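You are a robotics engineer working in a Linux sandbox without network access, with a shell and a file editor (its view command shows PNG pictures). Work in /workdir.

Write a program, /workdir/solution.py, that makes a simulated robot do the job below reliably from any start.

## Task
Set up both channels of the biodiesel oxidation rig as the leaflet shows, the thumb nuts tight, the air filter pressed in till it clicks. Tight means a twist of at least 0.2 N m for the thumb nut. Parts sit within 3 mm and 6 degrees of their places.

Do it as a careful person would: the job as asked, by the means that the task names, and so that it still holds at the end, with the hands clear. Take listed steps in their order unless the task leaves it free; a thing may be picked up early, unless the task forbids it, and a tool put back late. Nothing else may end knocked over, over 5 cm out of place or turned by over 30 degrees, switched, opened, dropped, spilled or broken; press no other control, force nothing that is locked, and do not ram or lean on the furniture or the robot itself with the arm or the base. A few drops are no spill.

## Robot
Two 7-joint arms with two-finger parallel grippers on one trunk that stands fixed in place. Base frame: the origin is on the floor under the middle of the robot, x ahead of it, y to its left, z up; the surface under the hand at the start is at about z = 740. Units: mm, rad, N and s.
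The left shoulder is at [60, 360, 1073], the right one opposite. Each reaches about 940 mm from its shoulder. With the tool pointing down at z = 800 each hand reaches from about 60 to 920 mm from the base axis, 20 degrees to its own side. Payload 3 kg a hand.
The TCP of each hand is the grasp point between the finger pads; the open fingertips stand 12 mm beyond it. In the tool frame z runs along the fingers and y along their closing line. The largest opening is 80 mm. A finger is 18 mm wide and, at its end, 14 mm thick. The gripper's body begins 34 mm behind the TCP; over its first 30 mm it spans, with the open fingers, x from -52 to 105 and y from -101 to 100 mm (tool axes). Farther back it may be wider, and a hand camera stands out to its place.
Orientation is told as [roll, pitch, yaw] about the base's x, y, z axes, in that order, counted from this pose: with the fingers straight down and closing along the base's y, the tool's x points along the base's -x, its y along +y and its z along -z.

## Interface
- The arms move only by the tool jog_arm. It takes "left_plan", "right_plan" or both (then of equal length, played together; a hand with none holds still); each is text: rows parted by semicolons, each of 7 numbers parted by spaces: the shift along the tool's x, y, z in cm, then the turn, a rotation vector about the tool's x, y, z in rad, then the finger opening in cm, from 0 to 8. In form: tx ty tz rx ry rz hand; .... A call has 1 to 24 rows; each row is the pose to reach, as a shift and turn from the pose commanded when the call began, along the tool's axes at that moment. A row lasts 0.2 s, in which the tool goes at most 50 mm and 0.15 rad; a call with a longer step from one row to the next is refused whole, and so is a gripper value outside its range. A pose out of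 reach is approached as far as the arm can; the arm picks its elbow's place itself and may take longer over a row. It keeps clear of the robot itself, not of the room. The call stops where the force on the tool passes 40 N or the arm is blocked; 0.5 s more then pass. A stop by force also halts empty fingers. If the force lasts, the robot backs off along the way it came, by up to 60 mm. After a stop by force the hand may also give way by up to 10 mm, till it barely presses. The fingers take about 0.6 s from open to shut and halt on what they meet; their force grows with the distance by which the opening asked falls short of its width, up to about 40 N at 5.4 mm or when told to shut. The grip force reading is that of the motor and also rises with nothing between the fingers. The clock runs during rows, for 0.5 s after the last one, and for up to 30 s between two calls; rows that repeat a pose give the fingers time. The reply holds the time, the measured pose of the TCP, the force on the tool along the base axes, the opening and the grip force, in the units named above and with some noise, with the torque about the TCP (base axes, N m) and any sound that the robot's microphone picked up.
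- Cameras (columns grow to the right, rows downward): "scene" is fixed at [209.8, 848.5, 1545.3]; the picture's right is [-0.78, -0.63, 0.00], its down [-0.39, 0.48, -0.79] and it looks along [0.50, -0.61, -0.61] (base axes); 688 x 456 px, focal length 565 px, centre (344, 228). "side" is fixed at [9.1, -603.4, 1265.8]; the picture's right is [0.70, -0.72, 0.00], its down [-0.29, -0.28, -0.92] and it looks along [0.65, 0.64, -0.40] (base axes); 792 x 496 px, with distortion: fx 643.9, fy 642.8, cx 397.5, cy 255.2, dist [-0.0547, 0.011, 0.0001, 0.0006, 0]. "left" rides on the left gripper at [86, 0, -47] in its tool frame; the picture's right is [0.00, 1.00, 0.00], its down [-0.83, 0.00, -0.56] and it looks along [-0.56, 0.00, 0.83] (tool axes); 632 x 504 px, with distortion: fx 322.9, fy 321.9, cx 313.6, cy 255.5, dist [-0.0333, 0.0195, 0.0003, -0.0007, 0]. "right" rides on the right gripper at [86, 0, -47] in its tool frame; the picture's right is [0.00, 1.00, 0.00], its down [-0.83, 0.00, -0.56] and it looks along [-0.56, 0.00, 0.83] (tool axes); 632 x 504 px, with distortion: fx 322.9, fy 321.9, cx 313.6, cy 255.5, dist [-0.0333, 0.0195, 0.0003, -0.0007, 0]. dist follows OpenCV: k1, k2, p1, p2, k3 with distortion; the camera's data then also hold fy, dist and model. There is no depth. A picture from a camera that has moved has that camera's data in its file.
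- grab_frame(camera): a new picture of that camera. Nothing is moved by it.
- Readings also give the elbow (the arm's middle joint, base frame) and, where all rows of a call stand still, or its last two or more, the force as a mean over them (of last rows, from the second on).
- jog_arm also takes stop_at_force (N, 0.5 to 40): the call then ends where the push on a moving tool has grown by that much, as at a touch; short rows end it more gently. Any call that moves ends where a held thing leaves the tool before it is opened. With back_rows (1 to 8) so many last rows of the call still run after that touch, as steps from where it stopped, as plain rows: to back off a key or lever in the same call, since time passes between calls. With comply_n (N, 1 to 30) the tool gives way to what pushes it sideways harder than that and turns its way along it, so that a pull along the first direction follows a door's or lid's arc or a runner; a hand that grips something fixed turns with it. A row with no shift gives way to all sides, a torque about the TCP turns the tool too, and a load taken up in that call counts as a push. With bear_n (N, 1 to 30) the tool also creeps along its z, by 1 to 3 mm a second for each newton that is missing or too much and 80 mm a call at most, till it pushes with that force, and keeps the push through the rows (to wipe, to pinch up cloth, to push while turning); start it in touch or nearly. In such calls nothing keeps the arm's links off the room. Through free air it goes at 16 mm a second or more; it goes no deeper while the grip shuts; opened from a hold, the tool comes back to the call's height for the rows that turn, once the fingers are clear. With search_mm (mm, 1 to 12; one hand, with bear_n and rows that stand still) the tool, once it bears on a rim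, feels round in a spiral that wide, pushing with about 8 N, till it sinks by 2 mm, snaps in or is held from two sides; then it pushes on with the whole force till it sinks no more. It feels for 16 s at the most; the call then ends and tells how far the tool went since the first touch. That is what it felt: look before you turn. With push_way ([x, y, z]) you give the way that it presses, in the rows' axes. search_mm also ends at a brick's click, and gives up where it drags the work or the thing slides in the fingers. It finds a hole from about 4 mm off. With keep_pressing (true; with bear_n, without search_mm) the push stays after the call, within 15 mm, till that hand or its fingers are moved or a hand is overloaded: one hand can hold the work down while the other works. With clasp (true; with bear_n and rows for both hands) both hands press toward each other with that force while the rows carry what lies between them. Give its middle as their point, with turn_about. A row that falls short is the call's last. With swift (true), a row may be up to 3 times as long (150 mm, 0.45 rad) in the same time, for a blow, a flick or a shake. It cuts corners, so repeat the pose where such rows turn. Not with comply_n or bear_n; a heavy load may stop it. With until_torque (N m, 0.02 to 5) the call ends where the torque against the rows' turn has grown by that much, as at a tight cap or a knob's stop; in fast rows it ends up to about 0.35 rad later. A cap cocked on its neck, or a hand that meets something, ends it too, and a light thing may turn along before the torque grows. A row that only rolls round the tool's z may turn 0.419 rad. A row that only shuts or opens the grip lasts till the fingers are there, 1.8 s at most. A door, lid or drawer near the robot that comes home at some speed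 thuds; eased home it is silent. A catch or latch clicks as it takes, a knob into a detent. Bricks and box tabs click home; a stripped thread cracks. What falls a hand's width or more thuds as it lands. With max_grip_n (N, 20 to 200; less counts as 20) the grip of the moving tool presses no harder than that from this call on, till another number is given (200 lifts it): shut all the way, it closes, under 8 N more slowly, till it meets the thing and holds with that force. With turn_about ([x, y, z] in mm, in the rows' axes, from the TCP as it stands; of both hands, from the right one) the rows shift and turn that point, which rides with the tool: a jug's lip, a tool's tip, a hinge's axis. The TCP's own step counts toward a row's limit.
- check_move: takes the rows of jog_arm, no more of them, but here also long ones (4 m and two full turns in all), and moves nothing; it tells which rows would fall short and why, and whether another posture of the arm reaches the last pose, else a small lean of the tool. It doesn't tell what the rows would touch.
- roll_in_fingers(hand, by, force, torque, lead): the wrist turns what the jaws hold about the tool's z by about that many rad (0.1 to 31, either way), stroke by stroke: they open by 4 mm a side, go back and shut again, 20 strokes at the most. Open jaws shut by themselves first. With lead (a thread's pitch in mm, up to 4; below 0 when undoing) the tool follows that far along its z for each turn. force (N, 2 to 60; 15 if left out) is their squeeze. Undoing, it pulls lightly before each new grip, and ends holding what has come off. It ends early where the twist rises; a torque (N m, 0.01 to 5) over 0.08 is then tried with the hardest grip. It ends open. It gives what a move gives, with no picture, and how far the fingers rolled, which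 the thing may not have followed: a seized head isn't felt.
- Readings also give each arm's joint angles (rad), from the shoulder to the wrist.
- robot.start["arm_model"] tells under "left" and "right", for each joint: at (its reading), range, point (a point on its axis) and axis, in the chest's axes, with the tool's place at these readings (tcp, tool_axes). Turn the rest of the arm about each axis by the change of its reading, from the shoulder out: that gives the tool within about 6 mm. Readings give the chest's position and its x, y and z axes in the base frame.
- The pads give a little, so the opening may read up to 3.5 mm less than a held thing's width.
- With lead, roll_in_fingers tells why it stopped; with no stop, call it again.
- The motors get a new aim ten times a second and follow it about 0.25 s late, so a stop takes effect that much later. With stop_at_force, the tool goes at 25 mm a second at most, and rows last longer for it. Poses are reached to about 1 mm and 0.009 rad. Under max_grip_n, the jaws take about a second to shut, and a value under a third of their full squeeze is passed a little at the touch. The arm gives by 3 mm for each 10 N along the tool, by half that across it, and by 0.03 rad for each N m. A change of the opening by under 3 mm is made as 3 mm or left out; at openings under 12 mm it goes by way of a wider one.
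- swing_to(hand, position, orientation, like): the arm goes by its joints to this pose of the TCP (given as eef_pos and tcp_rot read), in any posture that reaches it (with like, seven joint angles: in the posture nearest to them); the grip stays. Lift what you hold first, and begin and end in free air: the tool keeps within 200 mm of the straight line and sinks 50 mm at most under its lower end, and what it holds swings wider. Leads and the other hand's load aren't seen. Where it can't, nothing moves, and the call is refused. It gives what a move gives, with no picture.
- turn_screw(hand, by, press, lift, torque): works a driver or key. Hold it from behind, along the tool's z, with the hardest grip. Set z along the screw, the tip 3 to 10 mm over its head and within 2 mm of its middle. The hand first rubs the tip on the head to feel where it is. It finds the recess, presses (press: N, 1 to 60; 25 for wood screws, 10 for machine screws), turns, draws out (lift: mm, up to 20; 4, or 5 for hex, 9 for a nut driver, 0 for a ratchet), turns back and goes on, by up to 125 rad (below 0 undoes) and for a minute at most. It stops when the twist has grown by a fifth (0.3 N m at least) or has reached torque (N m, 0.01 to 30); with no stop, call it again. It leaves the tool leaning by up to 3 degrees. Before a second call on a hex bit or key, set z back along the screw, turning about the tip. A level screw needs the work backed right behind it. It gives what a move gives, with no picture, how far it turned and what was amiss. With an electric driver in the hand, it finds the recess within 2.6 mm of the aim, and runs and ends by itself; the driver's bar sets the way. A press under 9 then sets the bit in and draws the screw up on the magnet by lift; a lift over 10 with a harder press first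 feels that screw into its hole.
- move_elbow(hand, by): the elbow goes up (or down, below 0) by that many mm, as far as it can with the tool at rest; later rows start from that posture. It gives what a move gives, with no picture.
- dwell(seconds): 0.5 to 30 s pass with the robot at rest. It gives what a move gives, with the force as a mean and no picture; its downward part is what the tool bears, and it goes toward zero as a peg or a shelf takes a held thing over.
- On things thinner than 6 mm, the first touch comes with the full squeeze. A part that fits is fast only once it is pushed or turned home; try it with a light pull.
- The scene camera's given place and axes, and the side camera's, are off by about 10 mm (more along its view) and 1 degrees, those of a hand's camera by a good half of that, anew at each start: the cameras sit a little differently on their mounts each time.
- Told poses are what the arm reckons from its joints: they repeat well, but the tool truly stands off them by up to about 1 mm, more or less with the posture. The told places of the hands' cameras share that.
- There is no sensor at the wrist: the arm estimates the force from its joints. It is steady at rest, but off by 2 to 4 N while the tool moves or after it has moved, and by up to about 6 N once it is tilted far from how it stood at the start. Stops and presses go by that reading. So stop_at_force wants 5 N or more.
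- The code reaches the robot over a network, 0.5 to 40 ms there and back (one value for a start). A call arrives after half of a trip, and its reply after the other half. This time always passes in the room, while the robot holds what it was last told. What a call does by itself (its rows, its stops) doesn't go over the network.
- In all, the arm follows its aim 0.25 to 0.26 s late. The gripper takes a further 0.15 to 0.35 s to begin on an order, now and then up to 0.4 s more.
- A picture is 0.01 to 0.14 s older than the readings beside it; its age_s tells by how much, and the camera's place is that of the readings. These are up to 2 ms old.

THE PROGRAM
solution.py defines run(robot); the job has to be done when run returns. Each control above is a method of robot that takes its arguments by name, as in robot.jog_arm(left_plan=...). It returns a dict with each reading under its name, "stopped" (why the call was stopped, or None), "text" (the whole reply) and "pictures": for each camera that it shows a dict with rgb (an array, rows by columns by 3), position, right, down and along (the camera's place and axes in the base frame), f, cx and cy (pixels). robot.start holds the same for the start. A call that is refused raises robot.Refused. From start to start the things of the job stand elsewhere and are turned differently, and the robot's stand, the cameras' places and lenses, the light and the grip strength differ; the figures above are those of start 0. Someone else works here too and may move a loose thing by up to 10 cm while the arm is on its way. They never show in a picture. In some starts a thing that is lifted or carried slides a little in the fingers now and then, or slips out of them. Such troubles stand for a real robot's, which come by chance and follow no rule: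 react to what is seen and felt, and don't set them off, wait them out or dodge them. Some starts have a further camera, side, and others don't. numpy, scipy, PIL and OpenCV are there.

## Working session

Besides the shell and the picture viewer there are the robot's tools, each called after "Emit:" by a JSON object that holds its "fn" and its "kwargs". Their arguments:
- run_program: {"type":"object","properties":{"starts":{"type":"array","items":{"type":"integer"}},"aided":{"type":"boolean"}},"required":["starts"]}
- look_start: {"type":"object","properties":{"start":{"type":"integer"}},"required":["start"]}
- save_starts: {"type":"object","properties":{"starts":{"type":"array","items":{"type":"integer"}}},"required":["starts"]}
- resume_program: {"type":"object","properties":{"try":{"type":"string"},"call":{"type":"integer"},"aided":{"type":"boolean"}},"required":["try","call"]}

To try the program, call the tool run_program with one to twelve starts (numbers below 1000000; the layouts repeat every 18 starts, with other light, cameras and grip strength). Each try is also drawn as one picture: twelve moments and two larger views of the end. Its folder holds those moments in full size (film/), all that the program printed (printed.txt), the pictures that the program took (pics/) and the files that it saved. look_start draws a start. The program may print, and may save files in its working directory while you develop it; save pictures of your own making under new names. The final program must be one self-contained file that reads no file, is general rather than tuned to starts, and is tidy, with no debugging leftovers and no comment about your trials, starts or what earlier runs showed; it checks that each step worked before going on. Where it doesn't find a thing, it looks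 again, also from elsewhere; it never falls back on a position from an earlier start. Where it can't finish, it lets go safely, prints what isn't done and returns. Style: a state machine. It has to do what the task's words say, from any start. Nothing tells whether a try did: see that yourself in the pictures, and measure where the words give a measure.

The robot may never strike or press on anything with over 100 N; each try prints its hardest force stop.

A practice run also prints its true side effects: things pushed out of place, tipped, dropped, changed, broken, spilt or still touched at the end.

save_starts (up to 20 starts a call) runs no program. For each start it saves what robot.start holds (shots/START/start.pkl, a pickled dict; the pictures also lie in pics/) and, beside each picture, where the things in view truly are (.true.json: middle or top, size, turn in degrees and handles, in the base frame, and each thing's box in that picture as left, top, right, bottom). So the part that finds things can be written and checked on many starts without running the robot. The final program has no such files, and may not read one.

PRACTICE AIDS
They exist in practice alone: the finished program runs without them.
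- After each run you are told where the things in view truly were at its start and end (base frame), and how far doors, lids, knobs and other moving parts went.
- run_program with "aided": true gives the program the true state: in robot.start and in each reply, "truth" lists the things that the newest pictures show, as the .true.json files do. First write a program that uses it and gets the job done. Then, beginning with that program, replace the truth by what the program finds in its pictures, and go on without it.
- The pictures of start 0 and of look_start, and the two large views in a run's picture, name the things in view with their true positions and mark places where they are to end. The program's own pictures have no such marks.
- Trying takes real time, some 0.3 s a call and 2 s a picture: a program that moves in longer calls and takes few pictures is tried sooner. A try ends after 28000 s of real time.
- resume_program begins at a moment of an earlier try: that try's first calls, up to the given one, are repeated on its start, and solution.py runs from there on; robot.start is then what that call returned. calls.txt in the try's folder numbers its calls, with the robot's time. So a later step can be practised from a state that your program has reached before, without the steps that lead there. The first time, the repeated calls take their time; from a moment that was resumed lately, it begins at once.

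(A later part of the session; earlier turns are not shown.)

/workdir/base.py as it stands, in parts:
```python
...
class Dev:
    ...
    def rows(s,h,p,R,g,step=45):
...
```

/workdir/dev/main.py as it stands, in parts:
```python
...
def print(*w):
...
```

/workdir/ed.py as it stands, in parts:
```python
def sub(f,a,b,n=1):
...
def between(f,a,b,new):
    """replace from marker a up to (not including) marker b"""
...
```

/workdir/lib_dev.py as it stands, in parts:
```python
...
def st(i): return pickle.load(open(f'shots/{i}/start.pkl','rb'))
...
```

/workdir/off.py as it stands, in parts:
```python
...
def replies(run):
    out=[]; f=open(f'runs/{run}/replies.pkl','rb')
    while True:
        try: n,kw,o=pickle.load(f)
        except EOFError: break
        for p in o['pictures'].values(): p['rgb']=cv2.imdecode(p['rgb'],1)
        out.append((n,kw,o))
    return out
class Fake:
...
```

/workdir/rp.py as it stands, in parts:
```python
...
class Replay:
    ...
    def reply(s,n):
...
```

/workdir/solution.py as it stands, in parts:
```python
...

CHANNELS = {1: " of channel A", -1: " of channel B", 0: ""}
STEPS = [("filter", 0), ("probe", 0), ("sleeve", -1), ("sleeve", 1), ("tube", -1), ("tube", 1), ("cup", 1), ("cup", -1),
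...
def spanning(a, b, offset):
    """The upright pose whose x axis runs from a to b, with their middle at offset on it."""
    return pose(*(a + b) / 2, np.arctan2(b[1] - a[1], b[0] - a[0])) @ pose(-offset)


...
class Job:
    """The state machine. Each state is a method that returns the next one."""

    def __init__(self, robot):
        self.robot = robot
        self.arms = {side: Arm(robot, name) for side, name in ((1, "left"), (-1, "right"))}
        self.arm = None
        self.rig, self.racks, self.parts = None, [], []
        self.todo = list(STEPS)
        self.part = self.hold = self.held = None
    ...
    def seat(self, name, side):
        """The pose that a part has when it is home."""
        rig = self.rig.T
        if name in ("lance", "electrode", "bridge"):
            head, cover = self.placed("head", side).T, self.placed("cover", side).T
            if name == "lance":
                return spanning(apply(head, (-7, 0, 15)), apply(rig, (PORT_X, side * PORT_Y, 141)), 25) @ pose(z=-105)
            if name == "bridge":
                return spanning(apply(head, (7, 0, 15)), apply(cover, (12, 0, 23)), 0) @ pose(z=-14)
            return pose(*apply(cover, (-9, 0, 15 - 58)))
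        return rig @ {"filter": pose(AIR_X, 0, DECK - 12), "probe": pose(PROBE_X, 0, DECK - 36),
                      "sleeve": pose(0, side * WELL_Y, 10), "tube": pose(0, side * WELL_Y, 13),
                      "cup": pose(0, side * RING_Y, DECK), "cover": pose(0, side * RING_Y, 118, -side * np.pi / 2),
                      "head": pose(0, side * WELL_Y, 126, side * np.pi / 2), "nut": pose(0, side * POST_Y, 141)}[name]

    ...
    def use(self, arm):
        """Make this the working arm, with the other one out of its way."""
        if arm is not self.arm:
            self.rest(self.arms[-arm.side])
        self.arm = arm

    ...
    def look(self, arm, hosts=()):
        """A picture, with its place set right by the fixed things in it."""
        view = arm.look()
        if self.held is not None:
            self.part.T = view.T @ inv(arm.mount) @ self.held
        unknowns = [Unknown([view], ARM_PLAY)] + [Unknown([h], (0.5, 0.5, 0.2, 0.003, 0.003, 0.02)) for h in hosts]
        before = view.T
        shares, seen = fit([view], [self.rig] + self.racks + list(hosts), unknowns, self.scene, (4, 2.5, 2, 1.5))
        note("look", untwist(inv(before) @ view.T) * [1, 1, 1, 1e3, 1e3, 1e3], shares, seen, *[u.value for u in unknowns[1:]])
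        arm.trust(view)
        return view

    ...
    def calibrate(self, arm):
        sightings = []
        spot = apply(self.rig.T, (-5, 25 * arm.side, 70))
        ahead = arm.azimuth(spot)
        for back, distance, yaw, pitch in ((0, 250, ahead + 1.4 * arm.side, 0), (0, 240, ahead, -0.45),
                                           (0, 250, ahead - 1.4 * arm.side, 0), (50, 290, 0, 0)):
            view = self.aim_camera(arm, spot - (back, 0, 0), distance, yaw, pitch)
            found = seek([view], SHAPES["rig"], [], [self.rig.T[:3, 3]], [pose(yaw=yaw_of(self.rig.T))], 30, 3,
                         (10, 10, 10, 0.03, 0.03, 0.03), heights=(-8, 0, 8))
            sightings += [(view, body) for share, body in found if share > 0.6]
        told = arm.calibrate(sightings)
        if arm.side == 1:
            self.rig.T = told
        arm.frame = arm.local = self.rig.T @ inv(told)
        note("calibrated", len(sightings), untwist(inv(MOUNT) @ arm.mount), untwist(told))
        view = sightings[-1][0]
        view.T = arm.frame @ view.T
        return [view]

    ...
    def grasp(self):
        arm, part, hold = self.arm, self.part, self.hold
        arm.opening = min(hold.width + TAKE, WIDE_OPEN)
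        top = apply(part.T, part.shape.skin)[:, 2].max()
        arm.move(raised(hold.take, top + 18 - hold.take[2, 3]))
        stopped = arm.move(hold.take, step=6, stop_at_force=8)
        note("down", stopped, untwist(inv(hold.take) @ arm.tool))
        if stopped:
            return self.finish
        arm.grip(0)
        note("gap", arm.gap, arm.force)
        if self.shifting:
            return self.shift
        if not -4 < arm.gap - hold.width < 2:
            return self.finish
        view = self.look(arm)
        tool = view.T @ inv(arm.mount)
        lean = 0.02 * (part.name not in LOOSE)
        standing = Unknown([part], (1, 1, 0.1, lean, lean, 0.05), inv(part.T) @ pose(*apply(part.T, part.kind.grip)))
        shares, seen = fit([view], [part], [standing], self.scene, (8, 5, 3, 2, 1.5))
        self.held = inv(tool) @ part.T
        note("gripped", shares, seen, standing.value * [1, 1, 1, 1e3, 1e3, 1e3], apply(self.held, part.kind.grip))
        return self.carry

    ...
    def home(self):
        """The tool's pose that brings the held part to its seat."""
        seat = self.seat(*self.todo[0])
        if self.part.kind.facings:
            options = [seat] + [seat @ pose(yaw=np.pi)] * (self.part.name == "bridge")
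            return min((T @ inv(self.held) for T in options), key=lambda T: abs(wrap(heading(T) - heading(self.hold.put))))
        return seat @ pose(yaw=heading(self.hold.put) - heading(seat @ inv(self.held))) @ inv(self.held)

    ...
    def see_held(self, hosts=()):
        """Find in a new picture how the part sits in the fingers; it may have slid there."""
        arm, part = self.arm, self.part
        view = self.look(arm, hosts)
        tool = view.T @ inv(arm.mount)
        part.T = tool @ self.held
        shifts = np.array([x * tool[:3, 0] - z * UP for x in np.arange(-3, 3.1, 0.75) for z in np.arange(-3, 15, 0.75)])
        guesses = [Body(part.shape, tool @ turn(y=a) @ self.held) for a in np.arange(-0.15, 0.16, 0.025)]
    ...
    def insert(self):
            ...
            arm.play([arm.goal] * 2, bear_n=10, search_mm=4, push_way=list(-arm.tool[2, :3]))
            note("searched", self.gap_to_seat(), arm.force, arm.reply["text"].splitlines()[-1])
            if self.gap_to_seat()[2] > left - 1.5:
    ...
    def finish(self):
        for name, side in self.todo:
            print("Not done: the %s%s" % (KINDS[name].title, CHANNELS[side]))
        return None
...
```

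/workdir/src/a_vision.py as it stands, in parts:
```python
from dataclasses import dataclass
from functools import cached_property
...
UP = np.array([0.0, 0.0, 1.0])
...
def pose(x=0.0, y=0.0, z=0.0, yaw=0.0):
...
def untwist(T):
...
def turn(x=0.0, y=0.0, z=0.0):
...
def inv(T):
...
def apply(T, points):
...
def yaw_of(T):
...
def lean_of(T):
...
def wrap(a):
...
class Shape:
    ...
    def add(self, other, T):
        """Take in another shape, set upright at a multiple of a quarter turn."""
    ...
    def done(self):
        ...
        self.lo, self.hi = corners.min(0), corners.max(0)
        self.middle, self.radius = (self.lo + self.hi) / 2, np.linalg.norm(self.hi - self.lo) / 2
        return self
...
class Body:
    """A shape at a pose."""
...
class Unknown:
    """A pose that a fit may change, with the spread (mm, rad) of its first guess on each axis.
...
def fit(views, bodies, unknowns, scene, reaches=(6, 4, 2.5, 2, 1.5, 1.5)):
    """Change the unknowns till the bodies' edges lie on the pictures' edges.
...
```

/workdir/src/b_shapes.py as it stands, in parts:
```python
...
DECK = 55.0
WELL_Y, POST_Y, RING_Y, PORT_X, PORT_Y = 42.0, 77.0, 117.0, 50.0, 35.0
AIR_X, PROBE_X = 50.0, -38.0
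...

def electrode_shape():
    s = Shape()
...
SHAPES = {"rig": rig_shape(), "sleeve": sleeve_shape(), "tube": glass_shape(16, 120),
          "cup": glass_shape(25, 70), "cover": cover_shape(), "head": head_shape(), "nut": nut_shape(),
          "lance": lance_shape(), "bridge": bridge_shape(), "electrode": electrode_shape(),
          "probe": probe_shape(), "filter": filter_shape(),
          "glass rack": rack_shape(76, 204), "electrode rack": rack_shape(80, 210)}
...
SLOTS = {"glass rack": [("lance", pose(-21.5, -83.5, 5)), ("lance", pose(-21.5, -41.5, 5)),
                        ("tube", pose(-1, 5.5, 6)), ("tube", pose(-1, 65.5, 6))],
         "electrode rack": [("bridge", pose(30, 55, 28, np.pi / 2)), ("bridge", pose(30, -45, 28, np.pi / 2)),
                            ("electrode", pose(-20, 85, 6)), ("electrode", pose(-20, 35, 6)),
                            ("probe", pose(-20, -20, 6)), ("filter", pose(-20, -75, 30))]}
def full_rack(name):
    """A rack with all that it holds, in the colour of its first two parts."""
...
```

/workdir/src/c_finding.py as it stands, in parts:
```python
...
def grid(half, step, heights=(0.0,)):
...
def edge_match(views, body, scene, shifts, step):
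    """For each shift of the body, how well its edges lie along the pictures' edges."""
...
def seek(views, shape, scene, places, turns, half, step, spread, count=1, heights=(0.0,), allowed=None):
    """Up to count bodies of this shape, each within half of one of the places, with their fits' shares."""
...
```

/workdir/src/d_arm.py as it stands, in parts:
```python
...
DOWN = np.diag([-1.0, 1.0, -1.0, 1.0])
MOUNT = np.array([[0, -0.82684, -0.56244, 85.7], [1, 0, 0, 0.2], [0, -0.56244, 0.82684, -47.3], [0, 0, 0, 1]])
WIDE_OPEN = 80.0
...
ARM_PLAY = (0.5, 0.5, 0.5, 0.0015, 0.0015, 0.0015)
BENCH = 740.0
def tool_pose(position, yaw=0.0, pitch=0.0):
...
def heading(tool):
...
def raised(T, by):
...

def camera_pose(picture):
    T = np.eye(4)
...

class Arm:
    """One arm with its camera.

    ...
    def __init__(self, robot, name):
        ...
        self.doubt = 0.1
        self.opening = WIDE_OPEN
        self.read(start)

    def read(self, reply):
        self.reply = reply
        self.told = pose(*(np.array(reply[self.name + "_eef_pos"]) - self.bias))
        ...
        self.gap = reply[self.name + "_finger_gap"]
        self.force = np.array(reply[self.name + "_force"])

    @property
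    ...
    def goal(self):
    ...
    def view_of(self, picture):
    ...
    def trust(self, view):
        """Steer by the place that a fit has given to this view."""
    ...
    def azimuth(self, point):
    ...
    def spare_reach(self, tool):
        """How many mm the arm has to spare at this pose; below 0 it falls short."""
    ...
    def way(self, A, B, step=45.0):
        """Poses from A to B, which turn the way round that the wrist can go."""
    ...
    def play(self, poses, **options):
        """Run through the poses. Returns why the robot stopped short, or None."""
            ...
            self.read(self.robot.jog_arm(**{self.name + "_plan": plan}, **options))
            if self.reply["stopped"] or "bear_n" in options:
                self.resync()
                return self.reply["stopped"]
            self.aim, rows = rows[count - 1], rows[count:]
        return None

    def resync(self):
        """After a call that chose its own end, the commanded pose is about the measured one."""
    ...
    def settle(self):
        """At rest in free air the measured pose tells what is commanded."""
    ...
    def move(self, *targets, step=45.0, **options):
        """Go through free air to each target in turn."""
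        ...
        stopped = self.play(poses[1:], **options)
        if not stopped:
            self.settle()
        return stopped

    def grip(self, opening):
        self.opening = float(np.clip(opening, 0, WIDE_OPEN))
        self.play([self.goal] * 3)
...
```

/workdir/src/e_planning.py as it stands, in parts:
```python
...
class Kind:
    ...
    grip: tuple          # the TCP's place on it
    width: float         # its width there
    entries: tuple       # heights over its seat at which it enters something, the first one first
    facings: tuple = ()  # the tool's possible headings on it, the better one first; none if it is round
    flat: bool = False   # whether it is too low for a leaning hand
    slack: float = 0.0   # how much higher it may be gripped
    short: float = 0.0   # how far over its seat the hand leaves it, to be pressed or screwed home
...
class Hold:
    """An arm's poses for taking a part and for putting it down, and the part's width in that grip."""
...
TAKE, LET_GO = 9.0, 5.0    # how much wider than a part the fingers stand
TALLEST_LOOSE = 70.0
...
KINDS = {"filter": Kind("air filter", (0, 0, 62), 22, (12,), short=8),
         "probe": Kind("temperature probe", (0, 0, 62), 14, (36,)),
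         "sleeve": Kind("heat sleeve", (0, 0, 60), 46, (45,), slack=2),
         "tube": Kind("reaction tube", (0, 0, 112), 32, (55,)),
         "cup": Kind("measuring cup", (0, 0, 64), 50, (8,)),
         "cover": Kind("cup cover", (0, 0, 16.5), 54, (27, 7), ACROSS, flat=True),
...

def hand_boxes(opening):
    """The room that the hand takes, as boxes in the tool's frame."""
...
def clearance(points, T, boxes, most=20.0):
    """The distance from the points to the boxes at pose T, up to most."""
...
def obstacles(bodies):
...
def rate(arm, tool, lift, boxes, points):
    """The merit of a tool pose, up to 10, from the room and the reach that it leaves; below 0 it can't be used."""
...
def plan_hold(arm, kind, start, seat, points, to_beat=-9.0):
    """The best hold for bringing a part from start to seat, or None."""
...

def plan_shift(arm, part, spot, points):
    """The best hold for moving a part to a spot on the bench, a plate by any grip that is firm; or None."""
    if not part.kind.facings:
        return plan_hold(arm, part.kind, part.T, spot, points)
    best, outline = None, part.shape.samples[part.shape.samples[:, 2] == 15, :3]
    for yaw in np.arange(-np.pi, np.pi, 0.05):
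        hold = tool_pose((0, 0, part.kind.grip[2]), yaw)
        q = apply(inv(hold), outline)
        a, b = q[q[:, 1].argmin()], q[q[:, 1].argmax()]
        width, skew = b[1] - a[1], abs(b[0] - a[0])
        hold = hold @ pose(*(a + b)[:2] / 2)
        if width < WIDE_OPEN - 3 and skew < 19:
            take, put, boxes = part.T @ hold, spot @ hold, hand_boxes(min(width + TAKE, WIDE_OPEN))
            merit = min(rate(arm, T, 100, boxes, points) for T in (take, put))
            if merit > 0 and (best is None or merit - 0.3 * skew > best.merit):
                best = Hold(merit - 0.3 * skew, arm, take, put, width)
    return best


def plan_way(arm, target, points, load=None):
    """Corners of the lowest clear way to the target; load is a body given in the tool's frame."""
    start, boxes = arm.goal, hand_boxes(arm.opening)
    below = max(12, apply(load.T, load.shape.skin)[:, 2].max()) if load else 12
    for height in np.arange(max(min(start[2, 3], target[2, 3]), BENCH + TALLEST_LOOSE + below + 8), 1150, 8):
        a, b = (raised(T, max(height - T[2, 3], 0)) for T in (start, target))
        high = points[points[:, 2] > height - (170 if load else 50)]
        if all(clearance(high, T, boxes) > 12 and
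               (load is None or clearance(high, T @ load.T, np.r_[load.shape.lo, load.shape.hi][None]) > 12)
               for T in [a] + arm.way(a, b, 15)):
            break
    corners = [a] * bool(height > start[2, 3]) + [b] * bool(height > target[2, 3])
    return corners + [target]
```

```bash
cd /workdir && cp -r src src_010 && cat > src/f_job.py <<'EOF'


# ---------------------------------------------------------------- what is known of the bench

LOOSE = ("cover", "head", "cup", "sleeve", "nut")
LEAST_SHARE = {"tube": 0.4, "cup": 0.35, "nut": 0.65, "sleeve": 0.52}


def note(*words):
    pass


class Part(Body):
    def __init__(self, name, T):
        super().__init__(SHAPES[name], T)
        self.name, self.kind = name, KINDS[name]
        self.least_share = LEAST_SHARE.get(name, 0.5)
        self.step = None


def spanning(a, b, offset):
    """The upright pose whose x axis runs from a to b, with their middle at offset on it."""
    return pose(*(a + b) / 2, np.arctan2(b[1] - a[1], b[0] - a[0])) @ pose(-offset)


def upright(T):
    return pose(*T[:3, 3], yaw_of(T))


def turns_of(name):
    return [pose(yaw=a) for a in (np.arange(0, 6.2, 0.3) if KINDS[name].facings else [0])]


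def spread_of(name, held_up):
    """How far a part may be off a guess, standing on the bench or held up by a hole."""
    return 3, 3, 0.3 * held_up, 0.03 * held_up, 0.03 * held_up, 0.15 * bool(KINDS[name].facings)


class Bench:
    """The rig, the racks and the parts, as last seen."""

    def __init__(self, rig):
        self.rig, self.racks, self.slots, self.parts = rig, [], [], []

    def scene(self, without=None):
        return [self.rig] + self.racks + [part for part in self.parts if part is not without]

    def free(self, *names):
        return [part for part in self.parts if part.name in names and part.step is None]

    def placed(self, name, side):
        return next(part for part in self.parts if part.step == (name, side))

    def lacking(self, name):
        return sum(step[0] == name for step in STEPS) - sum(part.name == name for part in self.parts)

    def seat(self, name, side):
        """The pose that a part has when it is home."""
        rig = self.rig.T
        if name in ("lance", "electrode", "bridge"):
            head, cover = self.placed("head", side).T, self.placed("cover", side).T
            if name == "lance":
                return spanning(apply(head, (-7, 0, 15)), apply(rig, (PORT_X, side * PORT_Y, 141)), 25) @ pose(z=-105)
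            if name == "bridge":
                return spanning(apply(head, (7, 0, 15)), apply(cover, (12, 0, 23)), 0) @ pose(z=-14)
            return pose(*apply(cover, (-9, 0, 15 - 58)))
        return rig @ {"filter": pose(AIR_X, 0, DECK - 12), "probe": pose(PROBE_X, 0, DECK - 36),
                      "sleeve": pose(0, side * WELL_Y, 10), "tube": pose(0, side * WELL_Y, 13),
                      "cup": pose(0, side * RING_Y, DECK), "cover": pose(0, side * RING_Y, 118, -side * np.pi / 2),
                      "head": pose(0, side * WELL_Y, 126, side * np.pi / 2), "nut": pose(0, side * POST_Y, 141)}[name]

    def hosts(self, name, side):
        """The parts that this one goes into."""
        names = {"lance": ("head",), "electrode": ("cover",), "bridge": ("head", "cover")}.get(name, ())
        return [self.placed(host, side) for host in names]

    def is_vacant(self, body):
        """Whether a body stands on the open bench, clear of all that is known."""
        if apply(inv(self.rig.T), body.T[:3, 3])[0] > 130:
            return False
        for fixed in [self.rig] + self.racks:
            p = apply(inv(fixed.T), body.T[:3, 3])[:2]
            if ((p > fixed.shape.lo[:2] - 8) & (p < fixed.shape.hi[:2] + 8)).all():
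                return False
        return all(np.linalg.norm((part.T - body.T)[:2, 3]) > 24 for part in self.parts)

    def find_racks(self, views, places):
        turns = [pose(yaw=yaw_of(self.rig.T) + a) for a in np.arange(-0.3, 0.31, 0.075)]
        for name, slots in SLOTS.items():
            if all(rack.shape is not SHAPES[name] for rack in self.racks):
                for share, found in seek(views, full_rack(name), self.scene(), places, turns, 30, 6, (6, 6, 0, 0, 0, 0.05),
                                         allowed=self.is_vacant):
                    note(name, share, untwist(found.T))
                    if share > 0.5:
                        self.racks.append(Body(SHAPES[name], found.T))
                        self.slots += [(kind, found.T @ slot) for kind, slot in slots]
                        self.parts += [Part(kind, found.T @ slot) for kind, slot in slots]

    def find_standing(self, name, looks, count, margin=0.0):
        """Add up to count parts that stand on the bench; looks are pairs of views and the places that they show."""
        found = [pair for views, places in looks for pair in seek(
            views, SHAPES[name], self.scene(), places, turns_of(name), 30, 3, spread_of(name, False), count, allowed=self.is_vacant)]
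        for share, body in sorted(found, key=lambda pair: -pair[0]):
            part = Part(name, body.T)
            note("standing", name, share, untwist(body.T), count and share > part.least_share + margin and self.is_vacant(part))
            if count and share > part.least_share + margin and self.is_vacant(part):
                self.parts.append(part)
                count -= 1

    def find_in_hole(self, name, view, T, heights=(0.0,)):
        """Add a part that stands in the slot or seat T."""
        if all(np.linalg.norm((part.T - T)[:2, 3]) > 12 for part in self.parts if part.name == name):
            spread = np.add(spread_of(name, True), (0, 0, 2 * (len(heights) > 1), 0, 0, 0))
            turns = [pose(yaw=yaw_of(T)) @ R for R in turns_of(name)]
            for share, body in seek([view], SHAPES[name], self.scene(), [T[:3, 3]], turns, 4, 2, spread, heights=heights):
                part = Part(name, body.T)
                note("in hole", name, share, untwist(inv(T) @ body.T))
                if share > part.least_share:
                    self.parts.append(part)

    def locate(self, part, view):
        """Find a part again near its known place. Returns whether it is there."""
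        spread = spread_of(part.name, part.T[2, 3] > BENCH + 3)
        place = part.T[:3, 3]
        for share, body in seek([view], part.shape, self.scene(part), [place], [pose(*-place) @ part.T], 6, 1.5, spread):
            note("located", share, untwist(inv(part.T) @ body.T) * [1, 1, 1, 1e3, 1e3, 1e3])
            if share > part.least_share:
                part.T = body.T
                return True
        return False

    def review(self, view, spot):
        """Strike the loose parts that have gone from this view, and add those that have come into it."""
        for part in self.free(*LOOSE):
            trial = Body(part.shape, part.T)
            (share,), (seen,) = fit([view], [trial], [Unknown([trial], (1.5, 1.5, 0, 0, 0, 0.03))], self.scene(part), (4, 2.5, 1.5))
            note("review", part.name, share, seen) if seen > 30 and share < 0.5 else None
            if seen > 60 and share < 0.2:
                self.parts.remove(part)
        places = [(x, y, BENCH) for x, y, _ in spot + grid(120, 60)]
        for name in LOOSE:
            if self.free(name) or self.lacking(name) > 0:
                self.find_standing(name, [([view], places)], max(self.lacking(name), 1), 0.1 * (self.lacking(name) <= 0))


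# ---------------------------------------------------------------- the job

CHANNELS = {1: " of channel A", -1: " of channel B", 0: ""}
STEPS = [("filter", 0), ("probe", 0), ("sleeve", -1), ("sleeve", 1), ("tube", -1), ("tube", 1), ("cup", 1), ("cup", -1),
         ("cover", -1), ("cover", 1), ("head", 1), ("head", -1), ("nut", -1), ("nut", 1), ("lance", -1), ("lance", 1),
         ("electrode", 1), ("electrode", -1), ("bridge", 1), ("bridge", -1)]
THREAD_PITCH = 1.25
NUT_TORQUE = 0.45
SEATED = 2.5
MOST_SETBACKS = 10


class Job:
    """The state machine. Each state is a method that returns the next one."""

    def __init__(self, robot):
        self.robot = robot
        self.arms = {side: Arm(robot, name) for side, name in ((1, "left"), (-1, "right"))}
        self.arm = self.arms[1]
        self.bench = None
        self.todo = list(STEPS)
        self.setbacks = 0
        self.part = self.hold = None
        self.held = None    # the held part's pose in the tool's frame
        self.spot = None    # where a missing part is looked for first

    def run(self, state=None):
        state = state or self.find_rig
        while state:
            note("STATE", state.__name__, self)
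            try:
                state = state()
            except Slipped:
                state = self.retry(self.recover)
            except (Blocked, self.robot.Refused):
                note("BLOCKED", sys.exc_info()[1], self.arm.reply["stopped"])
                state = self.retry(self.back_off)
        for name, side in self.todo:
            print("Not done: the %s%s" % (KINDS[name].title, CHANNELS[side]))

    def retry(self, state):
        """Count a setback. Returns the state to go on with, or the way out once a step has had too many."""
        self.setbacks += 1
        note("SETBACK", self.setbacks, state.__name__)
        if self.setbacks <= MOST_SETBACKS:
            return state
        return self.finish if self.setbacks <= MOST_SETBACKS + 2 else None

    # ---- moving and looking

    def use(self, arm):
        """Make this the working arm, with the other one out of its way."""
        self.rest(self.arms[-arm.side])
        self.arm = arm

    def rest(self, arm):
        parked = tool_pose(arm.shoulder + (400, 40 * arm.side, -30))
        if np.linalg.norm((arm.goal - parked)[:3, 3]) > 30:
            self.travel(arm, parked)

    def travel(self, arm, target, opening=None):
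        """Go up, over all that stands in the way, and down to the target; the fingers move only on high."""
        arm.local = arm.frame
        load = Body(self.part.shape, self.held) if self.held is not None else None
        points = obstacles(self.bench.scene(self.part if load else None))
        corners = plan_way(arm, target, points, opening or arm.opening, load)
        if opening is not None:
            if opening > arm.opening and len(corners) > 1:
                arm.move(corners.pop(0))
            arm.opening = opening
        arm.move(*corners, step=35 if load else 48)

    def look(self, arm, hosts=()):
        """A picture, with its place set right by the fixed things in it."""
        view = arm.look()
        if self.held is not None:
            self.part.T = view.T @ inv(arm.mount) @ self.held
        unknowns = [Unknown([view], ARM_PLAY)] + [Unknown([host], (0.5, 0.5, 0.2, 0.003, 0.003, 0.02)) for host in hosts]
        before = view.T  # dev
        shares, seen = \
        fit([view], [self.bench.rig] + self.bench.racks + list(hosts), unknowns, self.bench.scene(), (4, 2.5, 2, 1.5))
        note("look", untwist(inv(before) @ view.T) * [1, 1, 1, 1e3, 1e3, 1e3], shares, seen, *[u.value for u in unknowns[1:]])
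        arm.trust(view)
        return view

    # ---- states: getting to know the bench

    def first_views(self):
        """Views of the room's middle: those of the start, then new ones."""
        for arm in self.arms.values():
            yield arm.view_of(self.robot.start["pictures"][arm.name])
        for x, yaw in ((500, -0.3), (620, -0.7), (420, 0)):
            for arm in self.arms.values():
                arm.move(tool_pose((x, 200 * arm.side, 1080), yaw * arm.side))
                yield arm.look()

    def find_rig(self):
        turns = [pose(yaw=a) for a in np.arange(-0.48, 0.5, 0.06)]
        places = [(x, y, BENCH) for x in range(560, 900, 100) for y in range(-300, 301, 100)]
        for view in self.first_views():
            for share, rig in seek([view], SHAPES["rig"], [], places, turns, 52, 6, (10, 10, 10, 0.03, 0.03, 0.05)):
                if share > 0.65:
                    self.bench = Bench(Body(SHAPES["rig"], pose(*rig.T[:2, 3], BENCH, yaw_of(rig.T))))
                    return self.calibrate
        return self.finish

    def calibrate(self):
        """Learn from views of the rig how each camera sits, and look over the bench with it."""
        rig, looks = self.bench.rig, []
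        for side, arm in self.arms.items():
            self.use(arm)
            sightings = self.sight_rig(arm)
            if len(sightings) < 3:
                return self.retry(self.calibrate)
            told = arm.calibrate(sightings)
            if side == 1:
                rig.T = told
            arm.frame = arm.local = rig.T @ inv(told)
            note("calibrated", len(sightings), untwist(inv(MOUNT) @ arm.mount), untwist(told))
            views = [sightings[-1][0]]
            views[0].T = arm.frame @ views[0].T
            for x, y in ((-140, 200), (-120, 330)):
                self.travel(arm, rig.T @ tool_pose((x, y * side, 250)))
                views.append(self.look(arm))
            places = [apply(rig.T, (x, y * side, 0)) for x in range(-200, 101, 60) for y in range(-60, 540, 60)]
            self.bench.find_racks(views[1:], places)
            looks.append((views, places))
        for name in LOOSE:
            self.bench.find_standing(name, looks, 2)
        self.spot = rig.T[:3, 3]
        return self.search

    def sight_rig(self, arm):
        """Views from several sides, each with the rig as that view alone places it."""
        rig, sightings = self.bench.rig, []
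        spot = apply(rig.T, (-5, 25 * arm.side, 70))
        ahead = arm.azimuth(spot)
        for back, distance, yaw, pitch in ((0, 250, ahead + 1.4 * arm.side, 0), (0, 240, ahead, -0.45),
                                           (0, 250, ahead - 1.4 * arm.side, 0), (50, 290, 0, 0)):
            self.travel(arm, facing(spot - (back, 0, 0), distance + 7 * self.setbacks, yaw, pitch))
            view = arm.look()
            found = seek([view], rig.shape, [], [rig.T[:3, 3]], [pose(yaw=yaw_of(rig.T))], 30, 3,
                         (10, 10, 10, 0.03, 0.03, 0.03), heights=(-8, 0, 8))
            sightings += [(view, body) for share, body in found if share > 0.6]
        return sightings

    def search(self):
        """Look from one place after another till no part is missing."""
        bench, (wanted, side) = self.bench, self.todo[0]
        spots = [apply(bench.rig.T, (x, y, 20)) for x in (-120, 20) for y in range(-375, 376, 150)]
        spots.sort(key=lambda spot: np.linalg.norm(spot - self.spot))
        for spot, yaw in [(spot, yaw) for some in ([self.spot], spots) for yaw in (0, 1.3, -1.3) for spot in some]:
            missing = [name for name in KINDS if bench.lacking(name) > 0]
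            if not missing:
                break
            arm = self.arms[1 if spot[1] > 0 else -1]
            tool = facing(spot, 230, arm.azimuth(spot) + yaw)
            if arm.spare_reach(tool) < 0:
                continue
            self.use(arm)
            self.travel(arm, tool)
            view = self.look(arm)
            note("search", missing, spot, yaw)
            bench.find_racks([view], [(x, y, BENCH) for x, y, _ in spot + grid(120, 60)])
            for name, slot in bench.slots:
                if bench.lacking(name) > 0:
                    bench.find_in_hole(name, view, slot)
            if bench.lacking(wanted) > 0:
                bench.find_in_hole(wanted, view, bench.seat(wanted, side), np.arange(0, KINDS[wanted].entries[-1], 2.0))
            bench.review(view, spot)
        return self.choose if bench.free(wanted) else self.finish

    def miss(self):
        """The part is not where it should be."""
        self.spot = self.part.middle
        if self.part in self.bench.parts:
            self.bench.parts.remove(self.part)
        return self.retry(self.search)

    # ---- states: taking a part

    def choose(self):
        """Pick the part and the hold for the next step."""
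        if not self.todo:
            return self.finish
        name, side = self.todo[0]
        seat = raised(self.bench.seat(name, side), KINDS[name].short)
        arms = self.arms[side or -1], self.arms[-side or 1]
        for self.part in sorted(self.bench.free(name), key=lambda part: -side * part.T[1, 3]):
            points, self.hold = obstacles(self.bench.scene(self.part)), None
            for arm in arms:
                to_beat = self.hold.merit + 1 if self.hold else -9
                self.hold = plan_hold(arm, self.part.kind, self.part.T, seat, points, to_beat) or self.hold
            if self.hold is None and name in LOOSE:
                self.hold = plan_aside(arms, self.part, seat, self.bench.rig.T, points)
            if self.hold:
                h = self.hold  # dev
                note("plan", h.arm.name, h.aside, h.merit, h.take[:3, 3], heading(h.take), h.put[:3, 3], heading(h.put), np.pi - lean_of(h.put))
                self.use(self.hold.arm)
                return self.approach
        return self.miss if self.bench.free(name) else self.retry(self.search)

    def approach(self):
        """Go over the part and make sure that it and its neighbours are where they were."""
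        arm, part, hold, bench = self.arm, self.part, self.hold, self.bench
        over = raised(hold.take, max(50, BENCH + TALLEST_LOOSE + 20 - hold.take[2, 3]))
        self.travel(arm, over, min(hold.width + 16, WIDE_OPEN))
        view = self.look(arm)
        before, known = part.T, list(bench.parts)
        if not bench.locate(part, view):
            return self.miss
        bench.review(view, part.T[:3, 3])
        if bench.parts != known:
            self.spot = part.middle
            return self.retry(self.search)
        take = part.T @ inv(before) @ hold.take
        if np.linalg.norm((take - hold.take)[:3, 3]) > 3:
            return self.retry(self.choose)
        hold.take = take
        return self.grasp

    def grasp(self):
        arm, part, hold = self.arm, self.part, self.hold
        over = arm.goal
        arm.opening = min(hold.width + TAKE, WIDE_OPEN)
        arm.move(raised(hold.take, apply(part.T, part.shape.skin)[:, 2].max() + 18 - hold.take[2, 3]))
        stopped = arm.move(hold.take, step=6, stop_at_force=8)
        note("down", stopped, untwist(inv(hold.take) @ arm.tool))
        if not stopped:
            arm.grip(0)
            note("gap", arm.gap, arm.force)
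        if stopped or not -4 - 6 * hold.aside < arm.gap - hold.width < 2:
            arm.grip(hold.width + TAKE)
            arm.move(over)
            return self.retry(self.approach)
        view = self.look(arm)
        lean = 0.02 * (part.name not in LOOSE)
        standing = Unknown([part], (1, 1, 0.1, lean, lean, 0.05), inv(part.T) @ pose(*apply(part.T, part.kind.grip)))
        shares, seen = \
        fit([view], [part], [standing], self.bench.scene(), (8, 5, 3, 2, 1.5))
        self.held, arm.load = inv(view.T @ inv(arm.mount)) @ part.T, arm.gap
        note("gripped", shares, seen, standing.value * [1, 1, 1, 1e3, 1e3, 1e3], apply(self.held, part.kind.grip))
        if hold.aside:
            return self.move_aside
        entered = np.linalg.norm(self.off_seat()[:2]) < 2.5 and self.off_seat()[2] < part.kind.entries[0]
        return self.insert if entered else self.carry

    def move_aside(self):
        self.set_down(self.hold.put)
        return self.retry(self.choose)

    def set_down(self, tool):
        self.travel(self.arm, raised(tool, 15 if self.part.name in LOOSE else 50))
        self.arm.move(tool, step=2, stop_at_force=8)
        self.let_go(TAKE)
        self.part.T = upright(self.part.T)

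    def let_go(self, room):
        arm = self.arm
        self.part.T = arm.tool @ self.held
        self.held = arm.load = None
        arm.grip(self.hold.width + room)
        arm.move(raised(arm.goal, 45), step=15)

    # ---- states: bringing it home

    def home(self):
        """The tool's pose that brings the held part to its seat."""
        seat = self.bench.seat(*self.todo[0])
        if self.part.kind.facings:
            options = [seat] + [seat @ pose(yaw=np.pi)] * (self.part.name == "bridge")
            return min((T @ inv(self.held) for T in options), key=lambda T: abs(wrap(heading(T) - heading(self.hold.put))))
        return seat @ pose(yaw=heading(self.hold.put) - heading(seat @ inv(self.held))) @ inv(self.held)

    def off_seat(self):
        return (self.arm.tool @ self.held - self.home() @ self.held)[:3, 3]

    def see_held(self, hosts=()):
        """Find in a new picture how the part sits in the fingers; it may have slid there."""
        part, others = self.part, self.bench.scene(self.part)
        view = self.look(self.arm, hosts)
        tool = view.T @ inv(self.arm.mount)
        part.T = tool @ self.held
        shifts = np.array([x * tool[:3, 0] - z * UP for x in np.arange(-3, 3.1, 0.75) for z in np.arange(-3, 15, 0.75)])
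        swings = np.arange(-0.15, 0.16, 0.025)
        guesses = [Body(part.shape, tool @ turn(y=a) @ self.held) for a in swings]
        scores = np.array([edge_match([view], body, others, shifts, 1) for body in guesses])
        scores -= 0.01 * np.abs(shifts @ tool[:3, 0]) + 0.4 * np.abs(swings)[:, None]
        k, n = np.unravel_index(scores.argmax(), scores.shape)
        slid = Body(part.shape, pose(*shifts[n]) @ guesses[k].T)
        shares = [fit([view], [body], [Unknown([body], spread, inv(body.T) @ tool)], others + [body], (4, 2.5, 2, 1.5))[0][0]
                  for body, spread in ((part, (0.4, 0.3, 0.4, 0.005, 0.01, 0.01)), (slid, (0.7, 0.3, 1, 0.005, 0.02, 0.01)))]
        note("in hand", *shares, *[untwist(inv(tool) @ b.T @ inv(self.held)) * [1, 1, 1, 1e3, 1e3, 1e3] for b in (part, slid)], "SLID" * int(shares[1] > shares[0] + 0.1))
        if shares[1] > shares[0] + 0.1:
            part.T = slid.T
        self.held = inv(tool) @ part.T

    def carry(self):
        self.travel(self.arm, raised(self.home(), self.part.kind.entries[0] + 12))
        return self.align

    def align(self):
        self.see_held(self.bench.hosts(*self.todo[0]))
        self.arm.move(raised(self.home(), self.part.kind.entries[0] + 4))
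        note("hover", self.off_seat())
        return self.insert

    def lower(self, home):
        """Go down the seat's axis till something is felt, slowly wherever the part enters something."""
        kind = self.part.kind
        height, bottom, poses = self.arm.goal[2, 3] - home[2, 3], kind.short or -5, []
        while height > bottom:
            ahead = [height - mark - 2.5 for mark in kind.entries + (0,) if height > mark - 2.5]
            height = max(height - np.clip(min(ahead, default=0), 1.5, 25), bottom)
            poses.append(raised(home, height))
        stopped = \
        self.arm.play(poses, stop_at_force=8)
        note("lowered", bool(stopped), self.off_seat(), self.arm.force)

    def insert(self):
        """Lower the part into its seat, and feel for the way wherever it catches."""
        arm, part, home = self.arm, self.part, self.home()
        enough = part.kind.entries[0] + 1 if part.name == "nut" else part.kind.short + SEATED
        for _ in range(4):
            self.lower(home)
            if self.off_seat()[2] > enough:
                self.see_held()
            left = self.off_seat()[2]
            if left < enough:
                return self.tighten if part.name == "nut" else self.release
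            arm.play([arm.goal] * 2, bear_n=10, search_mm=min(4 + self.setbacks, 7), push_way=list(-arm.tool[2, :3]))
            note("searched", self.off_seat(), arm.force, arm.reply["stopped"])
            if self.off_seat()[2] > max(left - 1.5, enough):
                break
            home = pose(*self.off_seat()[:2]) @ self.home()
        arm.move(raised(arm.goal, part.kind.entries[0] + 12 - self.off_seat()[2]), step=10)
        return self.retry(self.carry)

    def tighten(self):
        """Run the nut down its stud till the twist is reached."""
        arm, tight = self.arm, False
        arm.load = None
        for _ in range(6):
            angle = min((self.off_seat()[2] + 2) / THREAD_PITCH * 2 * np.pi, 31)
            if tight or angle < 1:
                break
            arm.read(self.robot.roll_in_fingers(hand=arm.name, by=angle, force=15, torque=NUT_TORQUE, lead=THREAD_PITCH))
            arm.resync()
            tight = "rose to the torque" in arm.reply["text"]
            note("rolled", arm.reply["text"].splitlines()[-3:], self.off_seat())
        self.let_go(TAKE)
        return self.check if tight else self.miss

    def release(self):
        self.let_go(LET_GO)
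        return self.press if self.part.name == "filter" else self.check

    def press(self):
        """Push the filter in with the shut fingertips till it clicks."""
        part, points = self.part, obstacles(self.bench.scene(self.part))
        part.T = self.bench.seat(*self.todo[0])
        top = apply(part.T, (0, 0, part.shape.hi[2] + 12))
        options = [(arm, tool_pose(top, yaw)) for arm in self.arms.values() for yaw in np.arange(-3.1, 3.1, 0.05)]
        arm, tool = max(options, key=lambda option: rate(*option, 60, hand_boxes(0), points))
        self.use(arm)
        self.travel(arm, raised(tool, 40), 0.0)
        if not self.in_place(self.look(arm), 9):
            return self.miss
        arm.heard = ""
        arm.move(raised(tool, 14))
        arm.move(raised(tool, -3), step=1.5, stop_at_force=6)
        note("touched", (arm.tool - tool)[:3, 3], arm.force, arm.heard)
        arm.play([arm.goal] * 10, bear_n=28)
        note("pressed", (arm.tool - tool)[:3, 3], arm.force, arm.heard)
        if not clicked(arm.heard):
            arm.play([raised(tool, -depth) for depth in range(1, 17)])
            note("pressed harder", (arm.tool - tool)[:3, 3], arm.force, arm.heard)
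        arm.move(raised(tool, 40))
        return self.check if clicked(arm.heard) else self.retry(self.press)

    def in_place(self, view, height=SEATED):
        """Whether the view shows the part in its seat, no higher over it than so much."""
        part, seat = self.part, self.bench.seat(*self.todo[0])
        if part.name == "bridge" and abs(wrap(yaw_of(part.T) - yaw_of(seat))) > np.pi / 2:
            seat = seat @ pose(yaw=np.pi)
        shifts = np.outer(np.arange(-1.5, 15, 0.75), UP)
        scores = edge_match([view], Body(part.shape, seat), self.bench.scene(part), shifts, 1) - 0.01 * np.abs(shifts[:, 2])
        part.T = pose(*shifts[scores.argmax()]) @ seat
        spread = 1.5, 1.5, 1.5, 0.02, 0.02, 0.05 * bool(part.kind.facings)
        (share,), (seen,) = fit([view], [part], [Unknown([part], spread)], self.bench.scene())
        off = untwist(inv(seat) @ part.T)
        note("check", share, seen, off * [1, 1, 1, 1e3, 1e3, 1e3])
        return share > part.least_share and np.linalg.norm(off[:2]) < 3 and off[2] < height and np.linalg.norm(off[3:]) < 0.09

    def check(self):
        part = self.part
        if not self.in_place(self.look(self.arm)):
            return self.miss
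        part.T = pose(*part.T[:2, 3], self.bench.seat(*self.todo[0])[2, 3], yaw_of(part.T))
        part.step, self.setbacks = self.todo.pop(0), 0
        return self.choose

    # ---- states: after a mishap, and at the end

    def recover(self):
        """The part has slipped out of the fingers."""
        self.part.T = self.arm.tool @ self.held
        self.part.T[2, 3] = min(self.part.T[2, 3], BENCH + 30)
        self.held = self.arm.load = None
        return self.miss

    def back_off(self):
        """The arm has met something."""
        self.arm.play([raised(self.arm.goal, height) for height in (10, 25, 45)])
        if self.held is not None:
            return self.move_aside if self.hold.aside else self.carry
        return self.find_rig if self.spot is None else self.search

    def finish(self):
        """Put back what is held, and take the hands away."""
        if self.held is not None and self.arm.gap > 5:
            self.set_down(self.hold.take)
        self.held = None
        if self.bench:
            self.rest(self.arm)
        return None


def clicked(sounds):
    return "snap" in sounds or "click" in sounds
EOF
python3 - <<'EOF'
from ed import *
sub('d','''def camera_pose(picture):''','''def facing(spot, distance, yaw, pitch=0.0):
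    """The tool's pose in which its camera looks at the spot from that distance."""
    camera = tool_pose((0, 0, 0), yaw, pitch) @ MOUNT
    return tool_pose(spot - camera[:3, 3] - distance * camera[:3, 2], yaw, pitch)


def camera_pose(picture):''')
sub('d','''class Arm:
''','''class Slipped(Exception):
    """What the fingers held has left them."""


class Blocked(Exception):
    """A move through free air has met something."""


class Arm:
''')
sub('d','''        self.opening = WIDE_OPEN
        self.read(start)
''','''        self.opening = WIDE_OPEN
        self.load = None    # the width of what the fingers should hold
        self.heard = ""
        self.read(start)
''')
sub('d','''        self.force = np.array(reply[self.name + "_force"])
''','''        self.force = np.array(reply[self.name + "_force"])  # dev
        self.heard += str(reply.get("heard", ""))
''')
sub('d','''            if self.reply["stopped"] or "bear_n" in options:
                self.resync()
                return self.reply["stopped"]
            self.aim, rows = rows[count - 1], rows[count:]
        return None
''','''            self.aim, rows, stopped = rows[count - 1], rows[count:], self.reply["stopped"]
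            if stopped or "bear_n" in options:
                self.resync()
            if self.load is not None and self.gap < self.load - 8:
                raise Slipped
            if stopped:
                return stopped
        return None
''')
sub('d','''        if not stopped:
            self.settle()
        return stopped
''','''        if not stopped:
            self.settle()
        elif not options:
            raise Blocked
        return stopped
''')
sub('e','''    width: float


TAKE''','''    width: float
    aside: bool = False  # whether it only moves the part to a free spot


TAKE''')
between('e','def plan_shift','def plan_way','''def plan_shift(arm, part, spot, points):
    """The best hold for moving a part to a spot on the bench, a plate by any grip that is firm; or None."""
    if not part.kind.facings:
        return plan_hold(arm, part.kind, part.T, spot, points)
    best, outline = None, part.shape.samples[part.shape.samples[:, 2] == 15, :3]
    points = points[np.minimum(*(np.linalg.norm(points - T[:3, 3], axis=1) for T in (part.T, spot))) < 200]
    for yaw in np.arange(-np.pi, np.pi, 0.05):
        hold = tool_pose((0, 0, part.kind.grip[2]), yaw)
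        q = apply(inv(hold), outline)
        a, b = q[q[:, 1].argmin()], q[q[:, 1].argmax()]
        width, skew = b[1] - a[1], abs(b[0] - a[0])
        for pitch in (0, -0.2, 0.2, -0.4, 0.4) if width < WIDE_OPEN - 3 and skew < 19 else ():
            cost, boxes = 0.3 * skew + 8 * abs(pitch), hand_boxes(min(width + TAKE, WIDE_OPEN))
            if best is None or 10 - cost > best.merit:
                take, put = (T @ hold @ pose(*(a + b)[:2] / 2, 6) @ turn(y=pitch) @ pose(z=-6) for T in (part.T, spot))
                merit = min(rate(arm, T, 100, boxes, points) for T in (take, put))
                if merit > 0 and (best is None or merit - cost > best.merit):
                    best = Hold(merit - cost, arm, take, put, width)
    return best


def plan_aside(arms, part, seat, rig, points):
    """A hold for moving a hemmed-in part to a free spot from which it can be brought to its seat; or None."""
    for arm in arms:
        for x, y in [(x, y) for y in range(230, 420, 30) for x in (-120, -160, -80)]:
            spot = rig @ pose(x, y * arm.side, 0, yaw_of(inv(rig) @ seat))
            if clearance(points, spot, part.shape.bounds) > 15 and plan_hold(arm, part.kind, spot, seat, points):
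                hold = plan_shift(arm, part, spot, points)
                if hold:
                    hold.aside = True
                    return hold
    return None


''')
sub('e','def plan_way(arm, target, points, load=None):','def plan_way(arm, target, points, opening, load):')
sub('e','hand_boxes(arm.opening)','hand_boxes(opening)')
sub('e','np.r_[load.shape.lo, load.shape.hi][None]','load.shape.bounds')
sub('a','''        self.middle, self.radius =''','''        self.bounds = np.r_[self.lo, self.hi][None]
        self.middle, self.radius =''')
sub('a','from dataclasses import dataclass','import sys  # dev\nfrom dataclasses import dataclass')
EOF
cat > o7.py <<'EOF'
from off import *
import ast
def layout(i):
    txt=re.split(r'\n(?=\d+ \[)','\n'+open('layouts.txt').read())[i+1]
    return [(m[0],ast.literal_eval(m[1]),float(m[2])) for m in re.findall(r"\('([a-z ]+)', (\([^)]*\))\) (-?[\d.]+)",txt)]
def mkjob(i):
    d=st(i); job=Job(Fake(d)); b=job.bench=Bench(Body(SHAPES['rig'],pose(725,50,740)))
    for n,T in (('glass rack',pose(776,341.5,740)),('electrode rack',pose(777,-245,740))):
        b.racks.append(Body(SHAPES[n],T)); b.parts+=[Part(k,T@s) for k,s in SLOTS[n]]
    for n,p,a in layout(i):
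        k=n.split()[-1]
        if k in LOOSE: b.parts.append(Part(k,pose(p[0],p[1],740,np.radians(a) if k in('cover','head') else 0)@pose(-{'cover':11,'head':12.5}.get(k,0))))
    b.parts+=[Part('nut',pose(573,49,740)),Part('nut',pose(628,85,740))]
    job.use=lambda arm:setattr(job,'arm',arm)
    return job
if __name__=='__main__':
  for i in map(int,sys.argv[1:]):
    job=mkjob(i); out=[]
    while job.todo:
        t=time.time(); s=job.choose(); arm=job.arm; p=job.part; pts=obstacles(job.bench.scene(p)); t=time.time()-t
        if s.__name__!='approach': print(i,'FAIL',job.todo[0],untwist(p.T)); break
        B=hand_boxes(job.hold.width+5)
        job.take,job.put=job.hold.take,job.hold.put; job.held=inv(job.take)@p.T; arm.aim=job.take; arm.opening=p.kind.width; t1=time.time()
        c=clearance(pts,job.take,hand_boxes(job.hold.width+TAKE))
        if job.hold.aside:
            out.append('shift %s w%.0f clr%.1f lean %.2f t%.0f'%(job.todo[0],job.hold.width,c,np.pi-lean_of(job.take),t)); p.T=job.put@job.held; continue
        if c<5: out.append('%s clr %.1f'%(job.todo[0],c))
        if i==0:
          W=plan_way(arm,raised(job.home(),p.kind.entries[0]+12),pts,arm.opening,Body(p.shape,job.held))
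          print(job.todo[0],arm.name,'take yaw %4.0f clr %.1f sp %3.0f'%(np.degrees(heading(job.take)),c,arm.spare_reach(job.take)),'| put yaw %4.0f clr %.1f sp %3.0f'%(np.degrees(heading(job.put)),clearance(pts,job.put,B),arm.spare_reach(job.put)),'pitch %.2f'%untwist(pose(yaw=-heading(job.put))@job.put@DOWN)[4],'rise',(apply(inv(p.T),job.take[:3,3])-p.kind.grip)[2].round(1),'way',[(round(w[2,3]),round(arm.spare_reach(w))) for w in W],'t %.1f %.1f'%(t,time.time()-t1))
        p.T=job.home()@job.held; p.step=job.todo.pop(0)
        if i and p.step==('head',-1): break
    print(i,out)
EOF
(python3 o7.py 0 1 2 3 4 5 6 7 8 > /tmp/o7a.txt 2>&1 &  python3 o7.py 14 15 16 17 9 10 11 12 13 > /tmp/o7b.txt 2>&1; wait); cat /tmp/o7a.txt /tmp/o7b.txt
```

```text
('filter', 0) right take yaw    2 clr 19.5 sp  74 | put yaw -132 clr 2.2 sp  13 pitch 0.16 rise 0.0 way [(958, 66), (958, 9), (869, 13)] t 0.8 0.2
('probe', 0) right take yaw    7 clr 7.2 sp 101 | put yaw    2 clr 9.1 sp  56 pitch 0.00 rise 0.0 way [(968, 95), (968, 50), (869, 58)] t 0.1 0.2
('sleeve', -1) right take yaw   15 clr 20.0 sp 152 | put yaw   62 clr 3.0 sp  45 pitch 0.00 rise 0.0 way [(965, 147), (965, 40), (867, 47)] t 3.8 0.1
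('sleeve', 1) left take yaw  -95 clr 9.8 sp 182 | put yaw  -63 clr 3.0 sp  87 pitch 0.00 rise 0.0 way [(965, 177), (965, 82), (867, 90)] t 3.2 0.1
('tube', -1) left take yaw  -58 clr 7.9 sp  92 | put yaw  -42 clr 7.3 sp  54 pitch 0.00 rise 0.0 way [(1018, 74), (1018, 37), (932, 51)] t 0.6 0.0
('tube', 1) left take yaw   27 clr 7.8 sp  90 | put yaw  -42 clr 7.3 sp  90 pitch 0.00 rise 0.0 way [(1018, 72), (1018, 72), (932, 87)] t 0.1 0.0
('cup', 1) left take yaw    5 clr 20.0 sp 252 | put yaw  -52 clr 9.0 sp 114 pitch 0.00 rise 0.0 way [(970, 245), (970, 106), (879, 114)] t 0.1 0.2
('cup', -1) right take yaw    5 clr 20.0 sp 264 | put yaw   50 clr 7.9 sp  80 pitch 0.00 rise 0.0 way [(970, 257), (970, 72), (879, 80)] t 0.1 0.2
('cover', -1) right take yaw  -71 clr 20.0 sp 241 | put yaw  -90 clr 4.7 sp  80 pitch 0.00 rise 0.0 way [(922, 250), (922, 78), (914, 79)] t 0.0 0.2
('cover', 1) left take yaw   85 clr 20.0 sp 272 | put yaw   90 clr 4.7 sp 114 pitch 0.00 rise 0.0 way [(922, 281), (922, 112), (914, 113)] t 0.0 0.2
('head', 1) left take yaw  -42 clr 20.0 sp 244 | put yaw  -76 clr 4.0 sp  90 pitch 0.00 rise 0.0 way [(923, 254), (923, 87), (914, 88)] t 0.0 0.2
('head', -1) right take yaw   76 clr 20.0 sp 221 | put yaw   76 clr 4.0 sp  47 pitch 0.00 rise 0.0 way [(923, 230), (923, 45), (914, 45)] t 0.0 0.2
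('nut', -1) right take yaw   38 clr 15.4 sp 140 | put yaw   90 clr 5.1 sp  63 pitch 0.00 rise 0.0 way [(914, 149), (920, 61)] t 0.2 0.2
('nut', 1) left take yaw   -7 clr 5.0 sp 165 | put yaw  -90 clr 5.1 sp 102 pitch 0.00 rise 0.0 way [(922, 173), (922, 100), (920, 100)] t 0.3 0.2
('lance', -1) left take yaw   -0 clr 4.6 sp  80 | put yaw   -0 clr 15.8 sp  33 pitch 0.00 rise 0.0 way [(1056, 52), (1056, 9), (1036, 15)] t 0.0 0.0
('lance', 1) left take yaw   -0 clr 20.0 sp  85 | put yaw   -0 clr 15.8 sp  62 pitch 0.00 rise 0.0 way [(1056, 57), (1056, 37), (1036, 43)] t 0.0 0.1
('electrode', 1) right take yaw   42 clr 8.3 sp 142 | put yaw   60 clr 7.2 sp  22 pitch -0.40 rise 4.0 way [(1024, 137), (1024, 13), (967, 20)] t 2.7 0.1
('electrode', -1) right take yaw   12 clr 18.7 sp  93 | put yaw   80 clr 7.2 sp  83 pitch 0.00 rise 0.0 way [(976, 84), (976, 75), (963, 77)] t 0.1 0.1
('bridge', 1) right take yaw   90 clr 15.5 sp  48 | put yaw   90 clr 9.5 sp   9 pitch -0.24 rise 0.0 way [(987, 41), (987, 3), (944, 8)] t 0.0 0.2
('bridge', -1) right take yaw  -90 clr 20.0 sp  55 | put yaw   90 clr 11.5 sp  61 pitch 0.00 rise 0.0 way [(990, 45), (990, 52), (944, 59)] t 0.0 0.3
0 ["shift ('head', -1) w63 clr10.6 lean 0.00 t0", "('lance', -1) clr 4.6"]
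1 ["shift ('head', -1) w63 clr20.0 lean 0.00 t0"]
2 ["('sleeve', 1) clr 3.8"]
3 ["('head', 1) clr 4.5", "shift ('head', -1) w63 clr8.0 lean 0.00 t0"]
4 ["shift ('head', 1) w63 clr20.0 lean 0.00 t0", "('head', -1) clr 2.9"]
5 ["('head', -1) clr 2.7"]
6 ["shift ('head', 1) w63 clr6.0 lean 0.00 t0"]
7 ["('head', 1) clr 4.7", "shift ('head', -1) w63 clr20.0 lean 0.00 t0"]
8 ["shift ('head', 1) w63 clr20.0 lean 0.00 t0"]
14 ["('head', 1) clr 2.8", "shift ('head', -1) w60 clr7.5 lean 0.20 t1"]
15 ["shift ('head', -1) w63 clr20.0 lean 0.00 t0"]
16 ["('sleeve', 1) clr 3.2", "shift ('head', 1) w63 clr11.1 lean 0.00 t0"]
17 ["shift ('head', 1) w63 clr20.0 lean 0.00 t0", "('head', -1) clr 3.7"]
9 ["shift ('head', 1) w63 clr20.0 lean 0.00 t0"]
10 ["shift ('head', 1) w63 clr20.0 lean 0.00 t0", "shift ('head', -1) w63 clr20.0 lean 0.00 t0"]
11 []
12 ["shift ('head', 1) w63 clr20.0 lean 0.00 t0", "shift ('head', -1) w63 clr20.0 lean 0.00 t0"]
13 []
```

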